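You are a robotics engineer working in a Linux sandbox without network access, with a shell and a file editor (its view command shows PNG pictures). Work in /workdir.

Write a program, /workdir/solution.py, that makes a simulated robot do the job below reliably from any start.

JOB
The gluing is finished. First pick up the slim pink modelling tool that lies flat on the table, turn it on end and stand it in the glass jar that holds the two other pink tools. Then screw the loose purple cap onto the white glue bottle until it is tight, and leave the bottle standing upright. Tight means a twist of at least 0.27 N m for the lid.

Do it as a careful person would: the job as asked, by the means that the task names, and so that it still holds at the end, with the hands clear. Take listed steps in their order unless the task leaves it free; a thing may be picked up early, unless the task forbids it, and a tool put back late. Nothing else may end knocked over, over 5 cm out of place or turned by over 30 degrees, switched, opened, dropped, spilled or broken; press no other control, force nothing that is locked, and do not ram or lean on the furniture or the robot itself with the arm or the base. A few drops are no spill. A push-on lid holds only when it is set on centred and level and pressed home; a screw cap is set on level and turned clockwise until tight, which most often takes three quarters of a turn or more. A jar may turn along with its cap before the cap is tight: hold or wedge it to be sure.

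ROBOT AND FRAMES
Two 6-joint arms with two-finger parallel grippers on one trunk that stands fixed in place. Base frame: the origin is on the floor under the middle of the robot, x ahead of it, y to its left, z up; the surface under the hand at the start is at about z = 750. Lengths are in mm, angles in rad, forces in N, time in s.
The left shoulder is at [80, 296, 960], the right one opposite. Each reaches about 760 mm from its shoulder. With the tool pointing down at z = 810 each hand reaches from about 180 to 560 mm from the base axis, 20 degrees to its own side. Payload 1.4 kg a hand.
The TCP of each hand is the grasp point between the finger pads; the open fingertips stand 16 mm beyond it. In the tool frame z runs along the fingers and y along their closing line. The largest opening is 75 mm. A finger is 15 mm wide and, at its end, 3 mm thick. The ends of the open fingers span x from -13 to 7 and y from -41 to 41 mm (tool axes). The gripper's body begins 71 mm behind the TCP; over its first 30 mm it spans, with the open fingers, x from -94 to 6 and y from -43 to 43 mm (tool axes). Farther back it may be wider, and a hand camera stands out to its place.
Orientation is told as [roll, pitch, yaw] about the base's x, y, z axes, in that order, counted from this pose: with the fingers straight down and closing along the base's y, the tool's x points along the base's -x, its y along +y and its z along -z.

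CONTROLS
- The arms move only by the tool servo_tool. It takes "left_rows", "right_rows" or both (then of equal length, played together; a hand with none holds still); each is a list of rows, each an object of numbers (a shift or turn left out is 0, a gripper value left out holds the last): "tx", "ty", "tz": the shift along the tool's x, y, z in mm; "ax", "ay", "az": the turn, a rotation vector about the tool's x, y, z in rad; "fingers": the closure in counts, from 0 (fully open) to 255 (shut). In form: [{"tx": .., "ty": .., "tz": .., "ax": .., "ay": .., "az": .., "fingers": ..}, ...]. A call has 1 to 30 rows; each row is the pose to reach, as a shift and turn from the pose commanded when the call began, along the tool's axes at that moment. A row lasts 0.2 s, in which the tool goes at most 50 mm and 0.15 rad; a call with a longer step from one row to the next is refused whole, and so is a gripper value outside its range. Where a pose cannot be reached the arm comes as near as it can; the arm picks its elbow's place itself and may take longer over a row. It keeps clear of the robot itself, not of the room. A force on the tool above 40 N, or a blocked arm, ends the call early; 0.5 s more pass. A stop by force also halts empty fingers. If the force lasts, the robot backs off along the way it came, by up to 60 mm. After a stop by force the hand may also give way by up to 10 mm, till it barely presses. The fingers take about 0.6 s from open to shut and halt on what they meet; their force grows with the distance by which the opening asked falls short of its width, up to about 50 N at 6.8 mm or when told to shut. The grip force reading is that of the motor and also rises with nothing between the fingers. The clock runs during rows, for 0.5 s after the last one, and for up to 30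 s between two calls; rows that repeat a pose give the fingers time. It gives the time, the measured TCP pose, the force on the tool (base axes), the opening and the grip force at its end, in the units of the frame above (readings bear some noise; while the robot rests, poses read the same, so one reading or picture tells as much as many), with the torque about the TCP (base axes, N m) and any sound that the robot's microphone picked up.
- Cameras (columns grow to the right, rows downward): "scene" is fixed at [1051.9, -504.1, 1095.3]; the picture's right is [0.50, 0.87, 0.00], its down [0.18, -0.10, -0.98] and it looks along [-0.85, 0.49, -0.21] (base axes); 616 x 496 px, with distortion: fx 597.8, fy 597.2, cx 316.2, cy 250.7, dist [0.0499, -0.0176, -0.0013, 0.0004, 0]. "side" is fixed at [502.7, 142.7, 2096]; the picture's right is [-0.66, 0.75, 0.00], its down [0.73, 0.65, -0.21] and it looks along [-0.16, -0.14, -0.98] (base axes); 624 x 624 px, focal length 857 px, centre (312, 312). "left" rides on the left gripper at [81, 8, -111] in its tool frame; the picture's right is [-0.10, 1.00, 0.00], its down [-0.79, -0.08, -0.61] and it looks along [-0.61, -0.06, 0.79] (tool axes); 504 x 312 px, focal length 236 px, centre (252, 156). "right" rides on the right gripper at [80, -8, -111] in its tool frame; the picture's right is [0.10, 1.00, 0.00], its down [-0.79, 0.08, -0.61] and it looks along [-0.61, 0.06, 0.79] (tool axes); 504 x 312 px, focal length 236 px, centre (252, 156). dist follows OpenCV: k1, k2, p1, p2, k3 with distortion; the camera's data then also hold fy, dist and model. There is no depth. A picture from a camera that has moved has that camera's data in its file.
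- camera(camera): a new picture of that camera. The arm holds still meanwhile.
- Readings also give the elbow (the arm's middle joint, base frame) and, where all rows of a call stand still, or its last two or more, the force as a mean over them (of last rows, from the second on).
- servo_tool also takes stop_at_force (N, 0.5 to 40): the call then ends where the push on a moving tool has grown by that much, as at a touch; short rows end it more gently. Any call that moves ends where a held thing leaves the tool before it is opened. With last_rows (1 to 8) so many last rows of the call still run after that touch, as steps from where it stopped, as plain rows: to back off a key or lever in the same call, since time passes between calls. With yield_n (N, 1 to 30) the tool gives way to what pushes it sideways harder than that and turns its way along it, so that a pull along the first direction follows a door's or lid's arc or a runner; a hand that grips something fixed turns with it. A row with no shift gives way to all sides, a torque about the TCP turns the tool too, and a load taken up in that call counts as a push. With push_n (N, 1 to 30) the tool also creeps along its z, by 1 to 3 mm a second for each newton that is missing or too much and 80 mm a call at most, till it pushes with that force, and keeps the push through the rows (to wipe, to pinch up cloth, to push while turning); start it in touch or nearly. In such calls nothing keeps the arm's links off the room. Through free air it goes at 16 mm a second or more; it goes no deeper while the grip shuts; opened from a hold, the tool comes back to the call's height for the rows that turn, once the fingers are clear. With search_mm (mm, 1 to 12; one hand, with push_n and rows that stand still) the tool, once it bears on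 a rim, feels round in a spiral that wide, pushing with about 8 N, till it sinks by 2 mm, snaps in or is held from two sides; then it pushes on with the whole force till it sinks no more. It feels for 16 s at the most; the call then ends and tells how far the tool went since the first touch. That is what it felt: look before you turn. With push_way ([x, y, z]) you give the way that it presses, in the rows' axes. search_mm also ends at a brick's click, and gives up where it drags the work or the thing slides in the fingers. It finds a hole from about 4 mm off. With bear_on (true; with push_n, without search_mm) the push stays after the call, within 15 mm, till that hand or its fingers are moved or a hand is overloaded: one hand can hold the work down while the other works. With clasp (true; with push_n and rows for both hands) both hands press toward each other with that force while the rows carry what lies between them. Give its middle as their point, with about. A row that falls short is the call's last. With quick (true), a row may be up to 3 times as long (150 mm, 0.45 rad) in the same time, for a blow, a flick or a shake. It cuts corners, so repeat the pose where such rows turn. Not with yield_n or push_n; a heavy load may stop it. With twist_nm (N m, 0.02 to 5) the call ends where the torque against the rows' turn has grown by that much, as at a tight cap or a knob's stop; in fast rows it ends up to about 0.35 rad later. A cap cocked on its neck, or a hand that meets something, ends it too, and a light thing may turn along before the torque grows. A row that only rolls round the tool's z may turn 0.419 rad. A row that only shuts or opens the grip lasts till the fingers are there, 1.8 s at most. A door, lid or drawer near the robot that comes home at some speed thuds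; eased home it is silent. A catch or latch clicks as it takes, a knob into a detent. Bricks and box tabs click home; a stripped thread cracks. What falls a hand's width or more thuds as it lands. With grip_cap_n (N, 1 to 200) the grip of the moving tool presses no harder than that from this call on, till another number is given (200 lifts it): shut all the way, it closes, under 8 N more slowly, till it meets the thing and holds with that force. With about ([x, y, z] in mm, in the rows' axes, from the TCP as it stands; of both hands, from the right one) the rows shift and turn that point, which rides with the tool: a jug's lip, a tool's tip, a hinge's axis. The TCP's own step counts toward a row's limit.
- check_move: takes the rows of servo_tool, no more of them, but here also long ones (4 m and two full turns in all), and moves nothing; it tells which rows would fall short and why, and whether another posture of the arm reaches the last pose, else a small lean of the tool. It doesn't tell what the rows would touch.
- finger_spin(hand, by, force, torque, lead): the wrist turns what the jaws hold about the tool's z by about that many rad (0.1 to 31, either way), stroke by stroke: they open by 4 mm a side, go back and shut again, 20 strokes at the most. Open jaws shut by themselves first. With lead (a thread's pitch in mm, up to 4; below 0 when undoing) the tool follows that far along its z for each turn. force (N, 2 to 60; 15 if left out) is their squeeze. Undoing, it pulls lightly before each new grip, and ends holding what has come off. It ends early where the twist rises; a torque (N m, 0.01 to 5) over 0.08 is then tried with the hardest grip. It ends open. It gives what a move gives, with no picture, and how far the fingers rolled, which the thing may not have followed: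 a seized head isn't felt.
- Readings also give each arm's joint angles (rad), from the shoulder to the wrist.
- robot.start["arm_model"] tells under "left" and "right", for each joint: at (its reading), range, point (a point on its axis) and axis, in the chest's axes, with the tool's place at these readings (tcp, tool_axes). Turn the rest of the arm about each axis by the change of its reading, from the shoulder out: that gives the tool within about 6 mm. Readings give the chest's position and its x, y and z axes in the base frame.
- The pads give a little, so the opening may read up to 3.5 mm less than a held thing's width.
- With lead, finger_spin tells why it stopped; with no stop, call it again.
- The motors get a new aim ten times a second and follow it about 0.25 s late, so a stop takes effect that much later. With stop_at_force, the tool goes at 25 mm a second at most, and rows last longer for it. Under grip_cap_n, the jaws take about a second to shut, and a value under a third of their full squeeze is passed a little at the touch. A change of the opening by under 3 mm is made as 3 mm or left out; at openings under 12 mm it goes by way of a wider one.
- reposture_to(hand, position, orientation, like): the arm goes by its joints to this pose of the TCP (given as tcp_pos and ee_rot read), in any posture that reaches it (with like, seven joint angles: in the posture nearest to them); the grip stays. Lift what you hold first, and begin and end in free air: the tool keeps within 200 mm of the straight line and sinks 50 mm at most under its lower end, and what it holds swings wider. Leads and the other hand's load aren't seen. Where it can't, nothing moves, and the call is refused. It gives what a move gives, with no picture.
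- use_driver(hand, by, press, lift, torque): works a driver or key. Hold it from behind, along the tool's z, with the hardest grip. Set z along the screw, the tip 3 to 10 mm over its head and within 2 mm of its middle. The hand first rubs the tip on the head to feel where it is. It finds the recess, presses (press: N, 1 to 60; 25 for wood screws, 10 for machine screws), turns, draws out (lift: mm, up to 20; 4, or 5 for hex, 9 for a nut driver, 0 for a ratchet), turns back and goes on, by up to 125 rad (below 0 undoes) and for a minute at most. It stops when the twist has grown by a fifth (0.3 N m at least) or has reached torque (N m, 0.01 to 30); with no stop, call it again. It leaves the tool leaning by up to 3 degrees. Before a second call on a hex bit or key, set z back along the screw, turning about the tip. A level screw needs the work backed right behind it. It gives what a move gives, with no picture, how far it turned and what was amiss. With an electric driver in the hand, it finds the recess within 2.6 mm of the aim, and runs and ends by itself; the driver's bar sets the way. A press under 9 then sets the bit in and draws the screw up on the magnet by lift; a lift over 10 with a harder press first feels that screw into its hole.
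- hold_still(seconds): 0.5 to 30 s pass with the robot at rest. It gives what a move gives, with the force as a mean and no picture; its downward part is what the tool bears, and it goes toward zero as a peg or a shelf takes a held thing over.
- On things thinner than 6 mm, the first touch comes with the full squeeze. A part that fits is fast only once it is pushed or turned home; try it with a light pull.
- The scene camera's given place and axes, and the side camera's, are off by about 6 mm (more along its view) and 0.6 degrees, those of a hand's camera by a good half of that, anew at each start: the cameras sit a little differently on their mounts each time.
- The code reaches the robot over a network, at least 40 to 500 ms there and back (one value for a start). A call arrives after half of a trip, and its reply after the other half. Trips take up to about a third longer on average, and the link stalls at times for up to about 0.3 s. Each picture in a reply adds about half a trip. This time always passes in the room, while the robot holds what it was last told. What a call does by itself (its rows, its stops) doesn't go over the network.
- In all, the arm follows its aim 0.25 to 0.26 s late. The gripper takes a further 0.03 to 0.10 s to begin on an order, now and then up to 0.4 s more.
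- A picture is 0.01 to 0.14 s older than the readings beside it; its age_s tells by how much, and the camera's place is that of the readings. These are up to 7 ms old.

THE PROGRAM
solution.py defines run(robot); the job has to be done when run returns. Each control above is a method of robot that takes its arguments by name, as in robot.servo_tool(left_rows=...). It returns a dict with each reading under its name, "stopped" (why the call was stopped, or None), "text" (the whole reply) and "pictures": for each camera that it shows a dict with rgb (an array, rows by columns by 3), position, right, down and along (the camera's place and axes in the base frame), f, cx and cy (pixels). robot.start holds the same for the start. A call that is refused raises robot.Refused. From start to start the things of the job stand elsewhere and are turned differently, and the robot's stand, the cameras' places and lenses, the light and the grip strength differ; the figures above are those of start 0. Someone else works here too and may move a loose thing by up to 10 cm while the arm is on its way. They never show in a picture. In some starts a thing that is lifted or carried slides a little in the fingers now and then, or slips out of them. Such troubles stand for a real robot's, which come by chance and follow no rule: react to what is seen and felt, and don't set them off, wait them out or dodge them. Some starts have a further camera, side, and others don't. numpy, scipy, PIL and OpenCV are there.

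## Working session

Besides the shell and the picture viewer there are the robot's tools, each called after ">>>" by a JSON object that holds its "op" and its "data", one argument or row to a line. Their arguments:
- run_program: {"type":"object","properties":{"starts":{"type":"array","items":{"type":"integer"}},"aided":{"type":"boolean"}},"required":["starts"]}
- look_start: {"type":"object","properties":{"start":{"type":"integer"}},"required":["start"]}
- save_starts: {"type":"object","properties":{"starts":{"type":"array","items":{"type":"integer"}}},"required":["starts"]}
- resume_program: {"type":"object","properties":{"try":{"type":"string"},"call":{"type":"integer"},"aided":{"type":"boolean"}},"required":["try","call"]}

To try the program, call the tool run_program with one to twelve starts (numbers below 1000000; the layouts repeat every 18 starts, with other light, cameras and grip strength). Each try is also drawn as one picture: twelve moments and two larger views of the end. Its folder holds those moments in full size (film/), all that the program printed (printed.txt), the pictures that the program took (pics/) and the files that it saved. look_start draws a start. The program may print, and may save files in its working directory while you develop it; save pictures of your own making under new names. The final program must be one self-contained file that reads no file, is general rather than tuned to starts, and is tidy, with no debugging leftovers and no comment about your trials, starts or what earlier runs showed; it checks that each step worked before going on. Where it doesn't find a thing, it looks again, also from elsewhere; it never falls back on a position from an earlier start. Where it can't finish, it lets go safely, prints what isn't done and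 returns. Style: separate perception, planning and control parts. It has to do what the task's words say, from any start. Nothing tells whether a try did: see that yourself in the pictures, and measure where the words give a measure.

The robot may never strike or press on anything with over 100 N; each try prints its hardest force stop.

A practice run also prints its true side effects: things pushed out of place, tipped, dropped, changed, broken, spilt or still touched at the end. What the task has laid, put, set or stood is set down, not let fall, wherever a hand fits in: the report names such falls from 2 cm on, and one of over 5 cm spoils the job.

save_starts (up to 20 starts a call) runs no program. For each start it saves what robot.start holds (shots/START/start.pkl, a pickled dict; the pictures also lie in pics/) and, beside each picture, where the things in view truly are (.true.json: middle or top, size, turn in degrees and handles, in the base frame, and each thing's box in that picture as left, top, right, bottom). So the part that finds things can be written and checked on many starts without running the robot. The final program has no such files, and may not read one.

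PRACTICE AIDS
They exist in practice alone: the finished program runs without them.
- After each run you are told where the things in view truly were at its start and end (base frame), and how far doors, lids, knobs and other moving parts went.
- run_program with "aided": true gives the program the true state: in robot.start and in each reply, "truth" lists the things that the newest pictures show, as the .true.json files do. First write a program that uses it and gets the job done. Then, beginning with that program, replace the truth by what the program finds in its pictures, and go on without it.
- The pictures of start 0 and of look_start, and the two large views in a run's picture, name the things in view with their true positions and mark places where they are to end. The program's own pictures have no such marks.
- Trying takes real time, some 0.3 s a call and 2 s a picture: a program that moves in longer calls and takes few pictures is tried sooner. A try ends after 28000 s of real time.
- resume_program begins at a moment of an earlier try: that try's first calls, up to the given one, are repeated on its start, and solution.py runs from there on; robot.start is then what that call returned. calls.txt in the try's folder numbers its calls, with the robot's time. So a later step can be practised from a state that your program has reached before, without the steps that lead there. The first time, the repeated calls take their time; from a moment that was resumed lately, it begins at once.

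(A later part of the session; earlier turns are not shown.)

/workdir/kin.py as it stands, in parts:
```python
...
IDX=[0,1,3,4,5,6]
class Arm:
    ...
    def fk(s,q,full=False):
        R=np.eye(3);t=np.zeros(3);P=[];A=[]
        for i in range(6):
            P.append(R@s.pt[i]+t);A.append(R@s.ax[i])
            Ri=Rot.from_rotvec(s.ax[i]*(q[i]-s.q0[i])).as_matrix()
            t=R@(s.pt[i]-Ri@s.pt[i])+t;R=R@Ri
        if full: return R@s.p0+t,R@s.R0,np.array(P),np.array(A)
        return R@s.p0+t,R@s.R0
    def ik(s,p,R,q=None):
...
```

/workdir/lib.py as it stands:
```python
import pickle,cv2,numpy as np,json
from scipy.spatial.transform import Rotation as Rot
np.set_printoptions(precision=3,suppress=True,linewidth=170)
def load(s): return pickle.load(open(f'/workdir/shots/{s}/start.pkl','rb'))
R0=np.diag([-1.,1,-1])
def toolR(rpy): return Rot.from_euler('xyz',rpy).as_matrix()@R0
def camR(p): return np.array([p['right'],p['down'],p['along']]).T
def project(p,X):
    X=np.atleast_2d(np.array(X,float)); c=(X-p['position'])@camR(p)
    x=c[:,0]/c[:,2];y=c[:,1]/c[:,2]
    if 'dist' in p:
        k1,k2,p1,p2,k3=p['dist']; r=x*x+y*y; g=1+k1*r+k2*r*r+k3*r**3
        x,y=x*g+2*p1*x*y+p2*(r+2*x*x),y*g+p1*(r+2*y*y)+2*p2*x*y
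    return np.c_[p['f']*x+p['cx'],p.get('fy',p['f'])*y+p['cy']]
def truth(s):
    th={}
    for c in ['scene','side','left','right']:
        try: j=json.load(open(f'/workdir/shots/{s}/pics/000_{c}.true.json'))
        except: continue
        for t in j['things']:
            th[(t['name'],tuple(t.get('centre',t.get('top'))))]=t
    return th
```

```bash
cd /workdir; ls runs/003_start0 runs/003_start0/* | head -40; head -70 runs/003_start0/printed.txt | cut -c1-260; head -20 runs/003_start0/calls.txt | cut -c1-250
```

```text
runs/003_start0/calls.txt
runs/003_start0/film.png
runs/003_start0/log.pkl
runs/003_start0/printed.txt
runs/003_start0/solution.py

runs/003_start0:
calls.txt
film
film.png
log.pkl
pics
printed.txt
solution.py

runs/003_start0/film:
00_0s.png
01_6s.png
02_10s.png
03_19s.png
04_23s.png
05_28s.png
06_31s.png
07_37s.png
08_43s.png
09_49s.png
10_55s.png
11_62s.png

runs/003_start0/pics:
000_left.json
000_left.png
000_right.json
000_right.png
000_scene.json
000_scene.png
000_side.json
000_side.png
002_left.json
002_left.png
left [ 250.  330. 1030.] [0, 0, 0] -> [2.1 0.1 1.3] [ 0.    -0.002  0.003] [1.8, 0.2, 1.6] [0.02, -0.07, 0.02] None 2.0 []
time: 2.0
left_tcp_pos: [252.1, 330.1, 1031.3]
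left_ee_rot: [0.0, -0.002, 0.003]
left_wrist_force: [1.8, 0.2, 1.6]
left_mean force: [3.24, -0.18, 2.37]
left_torque: [0.02, -0.07, 0.02]
left_finger_gap: 75.1
left_finger_force: 0.1
left_joint angles: [-0.127, -0.113, 0.0, 1.726, 1.525, 1.571, -0.124]
left_elbow: [49.9, 298.9, 1221.8]
right_tcp_pos: [293.4, -408.4, 1011.7]
right_ee_rot: [-0.005, 0.014, 0.002]
right_wrist_force: [-0.5, -0.3, 0.1]
right_mean force: [0.06, 0.27, -0.15]
right_torque: [0.0, -0.02, -0.01]
right_finger_gap: 75.1
right_finger_force: 0.1
right_joint angles: [-0.367, 0.113, 0.0, 1.581, 1.457, 1.581, -0.368]
right_elbow: [107.1, -318.0, 1222.0]
left joints allow a turn about the tool's z of: [0.698, -1.047]
chest position: [-0.0, 0.1, 960.1]
chest axes: [[1.0, 0.0, 0.0], [0.0, 1.0, 0.0], [0.0, 0.0, 1.0]]
taken
dict_keys(['stopped', 'text', 'taken', 'truth', 'pictures'])
right [ 330. -200. 1030.] [0, 0, 0] -> [ 6.2  0.4 -3.4] [ 0.017 -0.037 -0.003] [-2.4, -1.2, -2.5] [0.05, -0.25, 0.03] None 5.3 []
right [ 380.  -80. 1000.] [0, 0, 0.3] -> [-19.8 -67.1  15.7] [ 0.021 -0.056 -0.183] [-4.3, -3.4, -4.1] [0.16, -0.34, -0.02] None 7.1 []
right [400. -50. 900.] [0, 0, 0.3] -> [-21.9 -77.   22.7] [ 0.009 -0.016 -0.18 ] [0.6, -0.9, 1.5] [0.01, 0.05, -0.01] None 9.6 []
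right [420. -60. 860.] [0, 0, 1.36] -> [-25.3 -77.3  18.8] [-0.007 -0.01  -0.189] [1.9, 0.5, 0.5] [0.01, 0.03, -0.04] None 13.3 []
right [420. -60. 860.] [0, 0, -0.5] -> [-27.7 -77.7  11.7] [-0.005  0.003 -0.167] [4.7, 2.6, -0.6] [-0.03, 0.03, 0.01] None 18.7 []
right [400. -30. 930.] [0, -0.5, 0.6] -> [-21.4 -76.1  12.5] [-0.004  0.008 -0.181] [2.5, 1.4, 1.0] [-0.02, -0.01, -0.04] None 22.6 []
right [420.   0. 960.] [0, -1.0, 0.8] -> [-16.7 -79.3  14.1] [-0.005  0.005 -0.177] [1.7, 2.6, 0.6] [-0.03, 0.1, -0.02] None 25.4 []
right [420.   0. 960.] [0, -1.5, 0.8] -> [-15.4 -77.3  19.6] [-0.189 -0.009  0.008] [-1.9, 1.2, 2.3] [-0.06, 0.0, -0.05] None 27.9 []
right [ 400. -100. 1040.] [0, -1.0, 0.3] -> [-33.8 -71.4  14.9] [ 0.01  -0.009 -0.174] [-2.5, -0.6, -2.9] [0.02, -0.01, 0.02] None 31.1 []
right [ 300. -350. 1030.] [0, 0, 0] -> [-67.2 -40.3  12.4] [ 0.012 -0.077 -0.155] [-0.7, 1.9, -1.6] [0.02, -0.04, -0.06] None 34.4 []
left [ 380.  200. 1020.] [0, 0, 0] -> [-20.7  16.8   0.7] [-0.003 -0.009 -0.003] [-4.4, 1.5, -3.7] [-0.02, -0.02, 0.0] None 37.1 []
left [420. 200. 980.] [0, 0, 0] -> [-23.   16.7   3.5] [-0.002 -0.003  0.002] [-5.5, 0.2, -0.9] [-0.01, 0.04, 0.03] None 39.3 []
left [420. 200. 980.] [0, 0, -1.2] -> [-16.2  18.4  -2.2] [-0.007  0.005  0.008] [4.3, -0.8, 0.9] [0.03, 0.02, 0.03] None 43.2 []
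left [420. 200. 980.] [0, 0, 0.8] -> [-17.7  15.9  -2.4] [ 0.007  0.004 -0.009] [3.4, -0.9, 0.4] [0.01, 0.03, -0.04] None 48.8 []
left [420.  60. 980.] [0, 0, -0.6] -> [-18.9  50.6   0.4] [-0.005 -0.018  0.31 ] [-5.5, 3.5, -2.2] [0.0, -0.05, 0.07] None 52.3 []
left [420.  60. 980.] [0, 0, 0] -> [-17.9  47.8  -5.8] [0.    0.001 0.288] [4.9, -1.9, 2.1] [0.0, -0.01, -0.04] None 55.0 []
left [420.  60. 980.] [0, 0, 0] -> [-18.   48.   -5.7] [0.    0.003 0.29 ] [5.2, -3.1, 1.4] [0.01, -0.02, -0.06] None 57.0 []
57.1 0.0
left [420.  60. 980.] [0, 0, 0] -> [-18.8  48.   -6. ] [0.002 0.003 0.29 ] [-0.5, -1.2, -0.6] [-0.03, -0.02, 0.0] None 58.6 []
40.0 0.0
left [420.  60. 980.] [0, 0, 0] -> [-17.9  48.3  -5.8] [-0.003  0.     0.292] [5.6, -3.0, 2.0] [0.01, 0.01, -0.05] None 60.2 []
22.0 0.1
left [420.  60. 980.] [0, 0, 0] -> [-18.1  48.1  -5.8] [-0.003  0.     0.293] [0.0, -1.8, -0.1] [-0.01, -0.02, -0.06] None 61.8 []
0.0 38.8
1 2.0 s servo_tool
2 2.1 s camera
3 2.3 s camera
4 2.4 s camera
5 5.3 s servo_tool
6 5.4 s camera
7 5.6 s camera
8 5.8 s camera
9 7.1 s servo_tool
10 7.2 s camera
11 7.3 s camera
12 7.5 s camera
13 9.6 s servo_tool
14 9.7 s camera
15 9.9 s camera
16 10.1 s camera
17 13.3 s servo_tool
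18 13.4 s camera
19 13.6 s camera
20 13.8 s camera
```

View /workdir/runs/003_start0/film.png

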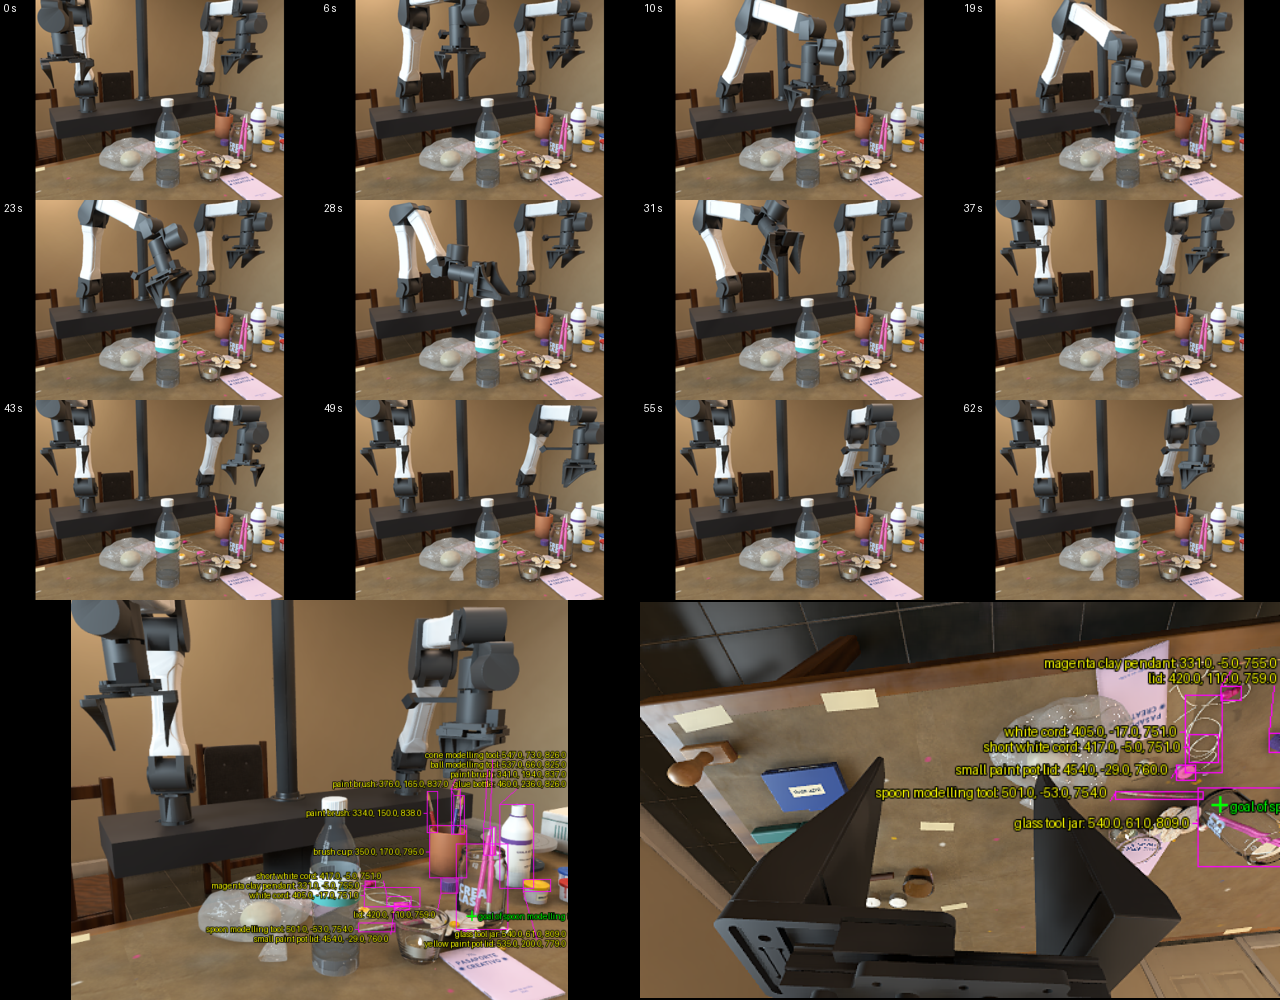

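```bash
cd /workdir; cat > a2.py <<'E'
from kin import *
L=pickle.load(open('runs/003_start0/log.pkl','rb'))
A={h:Arm(L[0][2],h) for h in('left','right')}
for k,a,r in L:
    if k=='go':
        h=a[0];q=np.array(r[h+'_joint angles'])[IDX];p,R=A[h].fk(q)
        print(h,q,p-r[h+'_tcp_pos'],Rot.from_matrix(R@toolR(r[h+'_ee_rot']).T).as_rotvec(),[k for k in r if k not in L[0][2] and 'mean' not in k])
print([l for l in L if l[0]=='go'][2][2]['text'])
# reach for vertical hand, by roll relative to arm plane
a=A['left']
for z in (760,800,850,905,920,935,950,980,1010):
    out=[]
    for yaw in (0,-.8,-1.57,-2.0):
        best=0;q=None
        for r in range(250,580,5):
            q,e=a.ik(np.array([60+r,300,z]),toolR([0,0,yaw]),q)
            if e<.5: best=r
        out.append(best)
    print(z,out)
E
python3 a2.py
```

```text
left [-0.127 -0.113  1.726  1.525  1.571 -0.124] [0.442 0.148 0.24 ] [ 0.001 -0.002 -0.   ] ["left joints allow a turn about the tool's z of"]
right [0.3   0.225 1.382 1.494 1.566 0.304] [ 0.234 -0.145  0.194] [-0.    -0.    -0.001] ["right joints allow a turn about the tool's z of"]
right [0.429 0.379 1.222 1.482 1.567 0.312] [ 0.024  0.094 -0.052] [ 0.001  0.001 -0.   ] ['right hand out of reach, approached as far as the arm can', "right joints allow a turn about the tool's z of"]
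right [0.457 0.508 1.41  1.204 1.567 0.335] [0.403 0.558 0.109] [ 0.001 -0.001  0.002] ["right joints allow a turn about the tool's z of"]
right [ 0.524  0.557  1.513  1.059  1.569 -0.648] [-0.09   0.443  0.023] [0.001 0.    0.001] ["right joints allow a turn about the tool's z of"]
right [0.353 0.525 1.595 1.028 1.571 1.021] [ 0.136  0.235 -0.016] [-0.     0.    -0.001] ["right joints allow a turn about the tool's z of"]
right [0.564 0.119 1.88  0.656 1.642 0.129] [-0.135  0.339 -0.226] [ 0.001  0.001 -0.   ] ["right joints allow a turn about the tool's z of"]
right [ 0.553 -0.108  2.243  0.014  1.517 -0.038] [-0.142 -0.221  0.062] [-0.001  0.001  0.   ] ["right joints allow a turn about the tool's z of"]
right [ 0.546 -0.066  2.704 -1.005  1.501 -0.016] [ 0.282 -0.273 -0.544] [-0.001  0.001 -0.003] ["right joints allow a turn about the tool's z of"]
right [ 0.532 -0.436  2.155  0.45   1.902  0.225] [ 0.295 -0.07   0.167] [ 0.001 -0.    -0.   ] ["right joints allow a turn about the tool's z of"]
right [-0.447 -0.166  1.716  1.522  1.538 -0.291] [-0.305 -0.207  0.17 ] [-0.     0.001 -0.   ] ['right hand out of reach, approached as far as the arm can', "right joints allow a turn about the tool's z of"]
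left [0.237 0.323 1.283 1.525 1.569 0.234] [0.095 0.241 0.338] [-0.001 -0.001 -0.   ] ['left hand out of reach, approached as far as the arm can', "left joints allow a turn about the tool's z of"]
left [0.215 0.466 1.234 1.438 1.571 0.216] [ 0.228  0.198 -0.1  ] [ 0.001 -0.001 -0.001] ["left joints allow a turn about the tool's z of"]
left [ 0.328  0.433  1.307  1.41   1.569 -0.866] [ 0.068 -0.258 -0.32 ] [-0.001  0.    -0.002] ["left joints allow a turn about the tool's z of"]
left [0.141 0.417 1.328 1.403 1.573 0.934] [0.166 0.288 0.271] [ 0.001 -0.002  0.002] ["left joints allow a turn about the tool's z of"]
left [0.485 0.663 0.934 1.525 1.569 0.195] [ 0.319 -0.335  0.225] [-0.001 -0.001 -0.   ] ['left hand out of reach, approached as far as the arm can', "left joints allow a turn about the tool's z of"]
left [0.436 0.63  1.016 1.496 1.569 0.724] [0.145 0.433 0.384] [-0.001  0.    -0.   ] ["left joints allow a turn about the tool's z of"]
left [0.436 0.63  1.016 1.496 1.569 0.724] [0.245 0.233 0.284] [-0.001 -0.002 -0.002] ["left joints allow a turn about the tool's z of"]
left [0.436 0.63  1.016 1.499 1.569 0.726] [0.417 0.453 0.685] [-0.001  0.    -0.   ] ["left joints allow a turn about the tool's z of"]
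left [0.435 0.625 1.026 1.489 1.569 0.726] [ 0.013  0.353 -0.151] [ 0.001  0.    -0.001] ["left joints allow a turn about the tool's z of"]
left [0.436 0.625 1.026 1.489 1.569 0.728] [ 0.047  0.127 -0.151] [ 0.001  0.    -0.001] ["left joints allow a turn about the tool's z of"]
time: 7.1
left_tcp_pos: [251.9, 330.2, 1031.2]
left_ee_rot: [0.0, -0.002, 0.003]
left_wrist_force: [2.5, -0.2, 1.8]
left_torque: [-0.01, -0.03, 0.08]
left_finger_gap: 75.1
left_finger_force: 0.2
left_joint angles: [-0.127, -0.113, 0.0, 1.728, 1.527, 1.571, -0.124]
left_elbow: [49.9, 298.9, 1221.8]
right_tcp_pos: [360.2, -147.1, 1015.7]
right_ee_rot: [0.021, -0.056, 0.117]
right_wrist_force: [-4.3, -3.4, -4.1]
right_torque: [0.16, -0.34, -0.02]
right_finger_gap: 75.1
right_finger_force: 0.1
right_joint angles: [0.429, 0.379, 0.0, 1.222, 1.482, 1.567, 0.312]
right_elbow: [167.0, -250.9, 1204.9]
right hand out of reach, approached as far as the arm can: row 3 (row 3: joint 4 at its end (1 is at the shoulder); short by 12.0 mm and 0.017 rad)
right joints allow a turn about the tool's z of: [1.745, -2.443]
chest position: [-0.0, 0.1, 960.1]
chest axes: [[1.0, 0.0, 0.0], [0.0, 1.0, 0.0], [0.0, 0.0, 1.0]]
760 [490, 500, 530, 550]
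800 [485, 495, 525, 545]
850 [470, 485, 515, 535]
905 [450, 460, 490, 510]
920 [440, 450, 480, 500]
935 [430, 440, 470, 490]
950 [415, 425, 455, 475]
980 [380, 395, 425, 445]
1010 [335, 345, 375, 395]
```

```bash
cd /workdir; cat > a3.py <<'E'
from kin import *
L=pickle.load(open('runs/003_start0/log.pkl','rb'))
ims=[r['pictures'][a]['rgb'] for k,a,r in L if k=='pic' and a in('left','right')]
print(len(ims))
ims=[ims[i] for i in (1,3,4,5,6,7,8,9,11,12,13,14,16,18,20)]
cv2.imwrite('v/c.png',np.vstack([np.hstack(ims[i:i+3]) for i in (0,3,6,9,12)])[...,::-1])
print([r for k,a,r in L if k=='pic'][5]['truth'][:3])
E
python3 a3.py
```

```text
21
[{'name': 'spoon modelling tool', 'centre': [501.0, -53.0, 754.0], 'size': [163.0, 9.0, 8.0], 'yaw': 78.0, 'tilt': 0, 'foot_top_z': [750.0, 758.0]}, {'name': 'tool jar', 'top': [540.0, 61.0, 756.0], 'size': [50.0, 50.0], 'yaw': 111.0}, {'name': 'glue bottle', 'centre': [460.0, 236.0, 826.0], 'size': [54.0, 54.0, 153.0], 'yaw': 96.0, 'tilt': 0, 'foot_top_z': [750.0, 903.0]}]
```

View /workdir/v/c.png

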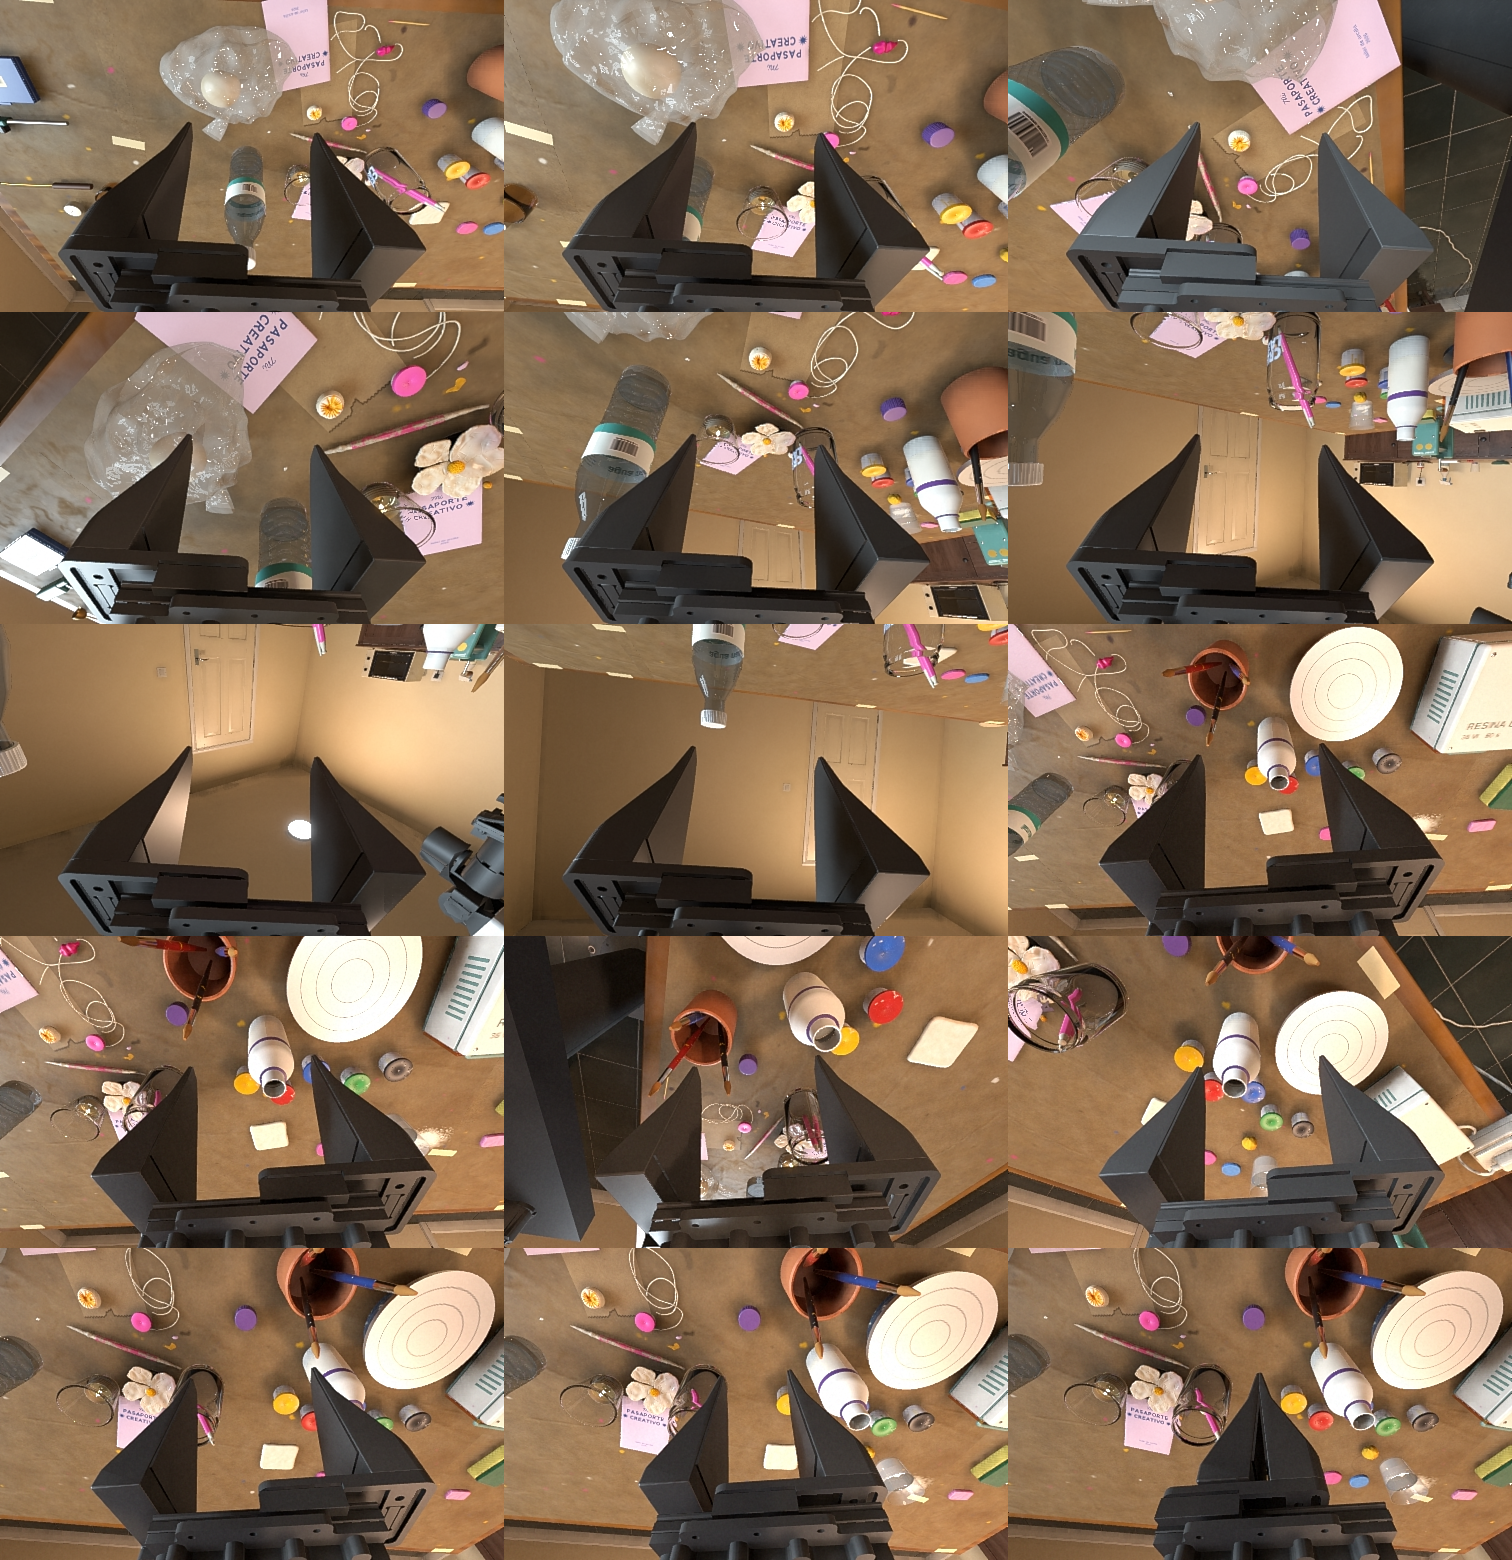

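```bash
cd /workdir; cat > ref.py <<'E'
# development only: true pose of the fixed cameras from the truth boxes, and a reference map of the table
from kin import *
from scipy.optimize import least_squares
def posed(p,x):
    q=dict(p);R=Rot.from_rotvec(x[3:]).as_matrix()@Rot.from_matrix(camR(p)).as_matrix()
    q['position']=np.array(p['position'])+x[:3];q['right'],q['down'],q['along']=R.T;return q
X0,Y0,W,H=230,-520,1000,560   # rows = x, columns = y
def ortho(p,off=(0,0),z=750.5,s=1.):
    xs,ys=np.meshgrid(np.arange(0,H,s)+X0+off[0],np.arange(0,W,s)+Y0+off[1],indexing='ij')
    P=np.c_[xs.ravel(),ys.ravel(),np.full(xs.size,z)]
    uv=project(p,P).astype(np.float32); uv[((P-p['position'])@p['along'])<10]=-1
    uv=uv.reshape(*xs.shape,2)
    m=(uv[...,0]>1)&(uv[...,1]>1)&(uv[...,0]<p['rgb'].shape[1]-2)&(uv[...,1]<p['rgb'].shape[0]-2)
    return cv2.remap(p['rgb'],uv[...,0]-.5,uv[...,1]-.5,cv2.INTER_CUBIC),m,uv
def blob(p,X,r):
    uv=project(p,X)[0];im=p['rgb'].astype(float)
    return uv
if __name__=='__main__':
    for s in (0,1,2,3,9,10,12,14):
        d=load(s);j=json.load(open(f'shots/{s}/pics/000_side.true.json'))
        p=d['pictures']['side']
        for t in j['things']:
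            if 'box' in t and 'lid' in t['name']:
                b=t['box'];print(s,t['name'],b,project(p,t['centre'])[0]-[(b[0]+b[2])/2,(b[1]+b[3])/2])
    d=load(9);o,m,_=ortho(d['pictures']['side']);cv2.imwrite('v/a.png',cv2.resize(o[...,::-1],None,fx=1.6,fy=1.6,interpolation=cv2.INTER_CUBIC))
E
python3 ref.py
```

```text
0 lid [317, 426, 336, 447] [5.176 2.52 ]
0 lid [74, 324, 101, 349] [5.839 2.816]
0 blue paint pot lid [370, 565, 399, 595] [4.841 2.338]
0 yellow paint pot lid [307, 520, 335, 549] [5.406 2.525]
1 lid [525, 545, 570, 590] [ 3.668 -2.746]
2 lid [278, 416, 306, 445] [ 2.935 -0.686]
2 blue paint pot lid [359, 618, 386, 624] [ 2.951 17.708]
2 yellow paint pot lid [260, 551, 302, 594] [ 2.933 -2.051]
3 lid [275, 417, 303, 447] [-2.439 -3.458]
3 yellow paint pot lid [245, 548, 286, 591] [-1.275 -4.436]
9 lid [290, 399, 317, 427] [-7.149  4.459]
9 blue paint pot lid [364, 589, 404, 624] [-7.506  9.132]
9 yellow paint pot lid [277, 528, 316, 568] [-7.776  5.512]
10 lid [298, 381, 324, 408] [-6.695  1.723]
12 blue paint pot lid [370, 611, 407, 624] [ 2.737 14.625]
12 lid [282, 416, 310, 445] [ 1.861 -1.242]
12 yellow paint pot lid [273, 550, 314, 593] [ 2.443 -1.296]
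14 lid [294, 382, 321, 409] [-1.    -3.698]
14 yellow paint pot lid [275, 509, 313, 548] [-0.591 -3.044]
14 blue paint pot lid [357, 572, 396, 612] [-0.424 -3.196]
```

View /workdir/v/a.png

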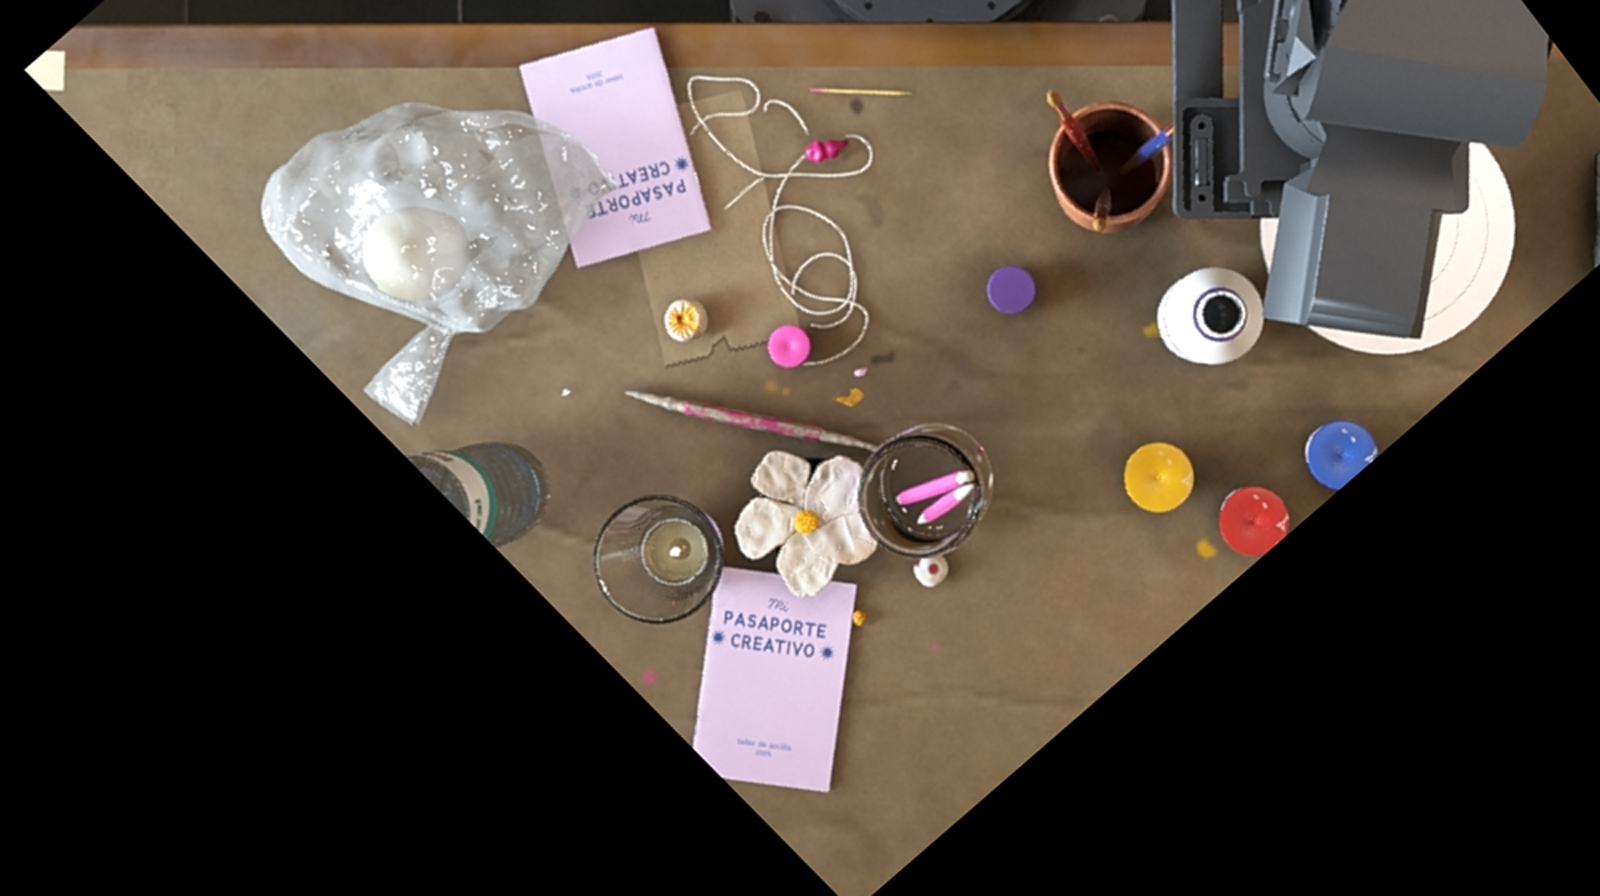

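```bash
cd /workdir; cat > truepose.py <<'E'
# development only
from ref import *
import os
def cylbox(p,t):
    c=np.array(t['centre']);r=t['size'][0]/2;z0,z1=t['foot_top_z'];a=np.linspace(0,6.283,60)
    P=np.vstack([np.c_[c[0]+r*np.cos(a),c[1]+r*np.sin(a),np.full(60,z)] for z in(z0,z1)])
    uv=project(p,P);return np.r_[uv.min(0),uv.max(0)]
def fixside(s):
    d=load(s);p=d['pictures']['side'];j=json.load(open(f'/workdir/shots/{s}/pics/000_side.true.json'))
    ts=[t for t in j['things'] if 'box' in t and 'size' in t and ('lid' in t['name'] or t['name'] in('sunflower bead',)) and min(t['box'])>0 and max(t['box'])<623]
    def res(x):
        q=posed(p,x);return np.r_[np.concatenate([(cylbox(q,t)-t['box'])/.5 for t in ts]),x[:3]/6,x[3:]/.008]
    r=least_squares(res,np.zeros(6),loss='soft_l1',x_scale=[1,1,1,.001,.001,.001]);return posed(p,r.x),len(ts),np.abs(r.fun).mean()
def offset(s):
    return [np.array(k[1]) for k in truth(s%18) if k[0]=='tool jar'][0][:2]-[540,61]
def gray(o):
    g=np.log(o.astype(np.float32).mean(2)+8);return cv2.GaussianBlur(g,(0,0),.9)-cv2.GaussianBlur(g,(0,0),6)
def match(gref,mref,g,m,pts,R,h=10,thr=.7):
    out=[]
    for x,y in pts:
        if x-h-R<0 or y-h-R<0 or x+h+R>=g.shape[1] or y+h+R>=g.shape[0] or not m[y,x]: continue
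        c=cv2.matchTemplate(g[y-h-R:y+h+R+1,x-h-R:x+h+R+1],gref[y-h:y+h+1,x-h:x+h+1],cv2.TM_CCOEFF_NORMED)
        _,mx,_,(a,b)=cv2.minMaxLoc(c)
        if mx<thr or a in(0,2*R) or b in(0,2*R): continue
        da=.5*(c[b,a-1]-c[b,a+1])/(c[b,a-1]-2*mx+c[b,a+1]-1e-9);db=.5*(c[b-1,a]-c[b+1,a])/(c[b-1,a]-2*mx+c[b+1,a]-1e-9)
        out.append((x,y,x+a-R+da,y+b-R+db))
    return np.array(out).reshape(-1,4)
def buildref():
    os_=[]
    for s in range(36):
        try: q,n,e=fixside(s)
        except Exception as ex: continue
        if n<3: continue
        o,m,_=ortho(q,offset(s),z=751);os_.append((s,o,m));print(s,n,round(e,2),end=' | ')
    st=np.array([np.where(m[...,None],o/np.median(o[200:260,500:640].reshape(-1,3),0)*[130,110,80],np.nan) for s,o,m in os_],np.float32)
    ref=np.nan_to_num(np.nanmedian(st,0)).clip(0,255).astype(np.uint8);cv2.imwrite('ref.png',ref[...,::-1])
_R={}
def refpts():
    if not _R:
        ref=cv2.imread('/workdir/ref.png')[...,::-1];g=gray(ref);m=cv2.erode((ref.sum(2)>0).astype(np.uint8),np.ones((25,25)))
        def cut(x,y,r): cv2.circle(m,(int(y-Y0),int(x-X0)),r,0,-1)
        for c in [(545,-210,65),(580,-98,55),(540,61,60),(555,-10,50),(350,170,75),(455,205,70),(385,335,100),(390,-250,100),(535,200,38),(562,258,38),(522,312,38),(420,110,28),(438,-94,20),(454,-29,20),(331,-5,16),(490,-100,14),(501,-53,20),(508,-20,14)]: cut(*c)
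        m[:28]=0;m[:200,730:]=0
        pts=cv2.goodFeaturesToTrack(g,500,.002,7,mask=m,blockSize=9).reshape(-1,2).astype(int)
        _R.update(g=g,m=m,pts=pts)
    return _R['g'],_R['m'],_R['pts']
def truecam(p,off):
    g0,m0,pts=refpts();q=p;x=np.zeros(6)
    for it,R in enumerate((45,12,4,3)):
        o,m,uv=ortho(q,off,z=751);M=match(g0,m0,gray(o),m,pts,R,h=13 if it==0 else 9,thr=.55 if it==0 else .7)
        if len(M)<8: return None
        P=np.c_[M[:,1]+X0+off[0],M[:,0]+Y0+off[1],np.full(len(M),751.)]
        U=project(q,np.c_[M[:,3]+X0+off[0],M[:,2]+Y0+off[1],np.full(len(M),751.)])
        if it==0:
            Hh,inl=cv2.estimateAffine2D(M[:,:2].copy(),M[:,2:].copy(),ransacReprojThreshold=4)
            if inl is None: return None
            P=P[inl.ravel()>0];U=U[inl.ravel()>0]
        f=lambda x: np.r_[(project(posed(p,x),P)-U).ravel()/.5,x[:3]/(15 if it<2 else 40)]
        r=least_squares(f,x,loss='cauchy',x_scale=[1,1,1,.003,.003,.003]);x=r.x;q=posed(p,x)
    n=(np.hypot(*r.fun[:-3].reshape(-1,2).T)<2).sum()
    cov=np.linalg.inv(r.jac.T@r.jac)
    return q,x,n,np.sqrt(np.diag(cov))
if __name__=='__main__': buildref()
E
python3 truepose.py 2>/dev/null; cat > a4.py <<'E'
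from truepose import *
import sys
L=pickle.load(open('runs/003_start0/log.pkl','rb'))
for k,a,r in L:
    if k=='go': last=r
    if k=='pic' and a in('left','right'):
        p=r['pictures'][a];t=truecam(p,offset(0))
        if t is None: print(a,'none');continue
        q,x,n,sd=t;tcp=np.array(last[a+'_tcp_pos']);d=x[:3]+Rot.from_rotvec(x[3:]).apply(tcp-p['position'])-(tcp-p['position'])
        print(a,np.array(last[a+'_joint angles'])[IDX].round(2),n,'cam',x[:3].round(1),'rot',np.degrees(x[3:]).round(2),'tcp',d.round(1),'sd',sd[:3].max().round(1))
E
python3 a4.py
```

```text
0 4 0.4 | 4 4 0.25 | 7 3 0.57 | 8 3 0.23 | 13 3 0.42 | 14 3 0.35 | 17 4 0.34 | 18 3 0.35 | 19 4 2.02 | 20 4 0.45 | 22 4 0.36 | 24 3 0.43 | 25 3 0.44 | 26 4 0.54 | 27 4 0.46 | 29 3 0.32 | 30 4 0.55 | 31 3 0.44 | 35 4 0.33 | left [-0.13 -0.11  1.73  1.52  1.57 -0.12] 102 cam [ 0.1 -3.7  5.1] rot [-0.03  0.91  1.31] tcp [-1.5 -1.9  3.9] sd 0.9
right [0.3  0.22 1.38 1.49 1.57 0.3 ] 142 cam [10.7 -1.9  3.2] rot [-1.14  4.09 -2.94] tcp [ 3.2 -8.2 -2.6] sd 0.8
right [0.43 0.38 1.22 1.48 1.57 0.31] 166 cam [11.3 -1.1  3.2] rot [-2.01  3.9  -3.06] tcp [ 4.8 -9.3 -2.9] sd 0.6
right [0.46 0.51 1.41 1.2  1.57 0.34] 126 cam [12.  -2.7  5.8] rot [-2.27  4.31 -2.99] tcp [  4.2 -11.2  -0.6] sd 0.4
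right [ 0.52  0.56  1.51  1.06  1.57 -0.65] 76 cam [ 6.9 -9.7  0.6] rot [-1.78  3.94 -2.95] tcp [  3.1 -14.3  -3.3] sd 0.7
right [0.35 0.52 1.6  1.03 1.57 1.02] 50 cam [14.5 -3.2  1.2] rot [-1.31  4.76 -2.74] tcp [ 2.9 -8.7 -2.9] sd 0.8
right [0.56 0.12 1.88 0.66 1.64 0.13] 53 cam [ 5.9 -5.9 -1. ] rot [-1.7   4.4  -2.84] tcp [  3.5 -13.2 -10.9] sd 0.7
right none
right none
right none
right [-0.45 -0.17  1.72  1.52  1.54 -0.29] 152 cam [ 9.6  6.8 -0.4] rot [ 3.01  3.83 -2.75] tcp [ 2.2  8.4 -6.3] sd 0.7
left [0.24 0.32 1.28 1.52 1.57 0.23] 119 cam [ 0.9 -2.1  6. ] rot [0.63 1.09 1.52] tcp [-1.   1.3  4.4] sd 0.7
left [0.22 0.47 1.23 1.44 1.57 0.22] 85 cam [ 1.9 -2.9  6.7] rot [0.52 1.38 1.27] tcp [-0.6 -0.1  4.7] sd 0.8
left [ 0.33  0.43  1.31  1.41  1.57 -0.87] 56 cam [0.9 1.6 4.8] rot [0.8  1.31 1.7 ] tcp [0.6 3.8 3.2] sd 1.9
left [0.14 0.42 1.33 1.4  1.57 0.93] 44 cam [ 9.7  6.8 12. ] rot [-0.91  2.59  0.96] tcp [3.8 6.  8.5] sd 1.4
left [0.48 0.66 0.93 1.52 1.57 0.2 ] 147 cam [3.4 0.9 4.7] rot [0.94 1.41 1.6 ] tcp [1.5 4.8 2.3] sd 0.6
left [0.44 0.63 1.02 1.5  1.57 0.72] 72 cam [ 8.2 -0.1  7.1] rot [0.76 2.27 1.16] tcp [3.5 2.9 4.2] sd 0.9
left [0.44 0.63 1.02 1.5  1.57 0.72] 76 cam [7.6 0.4 6.6] rot [0.64 2.16 1.2 ] tcp [3.1 3.2 3.9] sd 1.0
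left [0.44 0.63 1.02 1.5  1.57 0.73] 69 cam [ 7.2 -2.   6.6] rot [1.   1.97 1.17] tcp [3.  1.5 4.2] sd 0.7
left [0.44 0.62 1.03 1.49 1.57 0.73] 73 cam [ 6.7 -0.7  6.1] rot [0.84 2.04 1.15] tcp [2.4 2.5 3.6] sd 0.7
left [0.44 0.62 1.03 1.49 1.57 0.73] 82 cam [6.8 0.9 6.2] rot [0.61 2.03 1.2 ] tcp [2.6 3.6 3.6] sd 0.9
```

```bash
cd /workdir
cat > exp_head.py <<'E'
import numpy as np, pickle, time
from scipy.spatial.transform import Rotation as Rot
np.set_printoptions(precision=3,suppress=True,linewidth=170)
R0=np.diag([-1.,1,-1])
def toolR(rpy): return Rot.from_euler('xyz',rpy).as_matrix()@R0
E
sed -n '2,$p' kin.py >> exp_head.py
cat >> exp_head.py <<'E'
LOG=[]
class X:
    def __init__(s,robot):
        s.r=robot;s.last=robot.start;LOG.append(('start',None,robot.start))
        s.A={h:Arm(robot.start,h) for h in('left','right')};s.cmd={}
        for h in s.A: s.sync(h)
    def q(s,h): return np.array(s.last[h+'_joint angles'])[IDX]
    def meas(s,h): return np.array(s.last[h+'_tcp_pos']),toolR(s.last[h+'_ee_rot'])
    def sync(s,h): s.cmd[h]=s.meas(h)
    def play(s,h,poses,f=None,**kw):
        for k in range(0,len(poses),30):
            p0,Ra=s.cmd[h];rows=[]
            for p,R in poses[k:k+30]:
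                r=dict(zip(('tx','ty','tz','ax','ay','az'),map(float,np.r_[Ra.T@(p-p0),Rot.from_matrix(Ra.T@R).as_rotvec()])))
                if f is not None:r['fingers']=f
                rows.append(r)
            r=s.r.servo_tool(**{h+'_rows':rows},**kw);s.last=r;s.cmd[h]=(p,R)
            bad=r['stopped'] or 'out of reach' in r['text']
            if bad: s.sync(h);print('STOP',r['stopped'],[l for l in r['text'].split('\n') if 'reach' in l]);break
        LOG.append(('go',(h,poses[-1],bad),r));return r
    def goq(s,h,q,f=None,rate=.09):
        q0=s.A[h].ik(*s.cmd[h],s.q(h))[0];n=int(np.ceil(np.abs(q-q0).sum()/rate/1.3))+1
        return s.play(h,[s.A[h].fk(q0+(q-q0)*i/n) for i in list(range(1,n+1))+[n]],f)
    def go(s,h,p,R,f=None,step=25,hold=1,**kw):
        p0,Ra=s.cmd[h];p=np.array(p,float);w=Rot.from_matrix(R@Ra.T).as_rotvec()
        n=int(max(1,np.ceil(np.linalg.norm(p-p0)/step),np.ceil(np.linalg.norm(w)/.1)))
        return s.play(h,[(p0+(p-p0)*i/n,Rot.from_rotvec(w*i/n).as_matrix()@Ra) for i in list(range(1,n+1))+[n]*hold],f,**kw)
    def pic(s,c):
        r=s.r.camera(camera=c);LOG.append(('pic',c,r));return r
    def save(s): pickle.dump(LOG,open('log.pkl','wb'))
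E
cat > e2.py <<'E'
def run(robot):
    x=X(robot);rng=np.random.default_rng(1)
    jar=[np.array(t['top']) for t in robot.start['truth'] if t['name']=='tool jar'][0];off=jar-[540,61,756]
    for h,sg in(('right',1),('left',-1)):
        A=x.A[h];home=x.q(h)
        if h=='right':
            p,R=x.meas('left');x.go('left',[200,400,1040],toolR([0,-.2,.5]))
            p,R=x.meas('right');x.go('right',[280,-400,1050],toolR([0,-.3,0]),255)
        qs=[]
        while len(qs)<20:
            q=A.lim[:,0]+.1+rng.random(6)*(A.lim[:,1]-A.lim[:,0]-.2);q[0]=rng.uniform(-.1,1.0);q[4]=1.57+rng.uniform(-.9,.9)
            p,R,P,_=A.fk(q,True);cam=p+R@[80,0,-111];al=R@[-.25,0,.97]
            if min(p[2],cam[2]-20,(p+R@[-94,0,-60])[2]-20)<1010 or cam[2]>1200 or p[0]<280 or cam[0]<230 or al[2]>-.3: continue
            hit=cam+al*(750-cam[2])/al[2]
            if np.linalg.norm(hit[:2]-off[:2]-[480,0])>(130 if al[2]<-.6 else 330): continue
            qs.append(q)
        qs.sort(key=lambda q:q[5])
        for q in qs:
            q0=x.q(h)
            zmin=min(A.fk(q0+(q-q0)*t)[0][2] for t in np.linspace(0,1,10))
            if zmin<1000: print('skip');continue
            x.goq(h,q,255);x.pic(h)
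        x.goq(h,A.ik(np.array([250,-400*sg,1060]),toolR([0,-.3,0]),home)[0])
    x.save()
E
cat exp_head.py e2.py > solution.py
```

```text
(no output)
```

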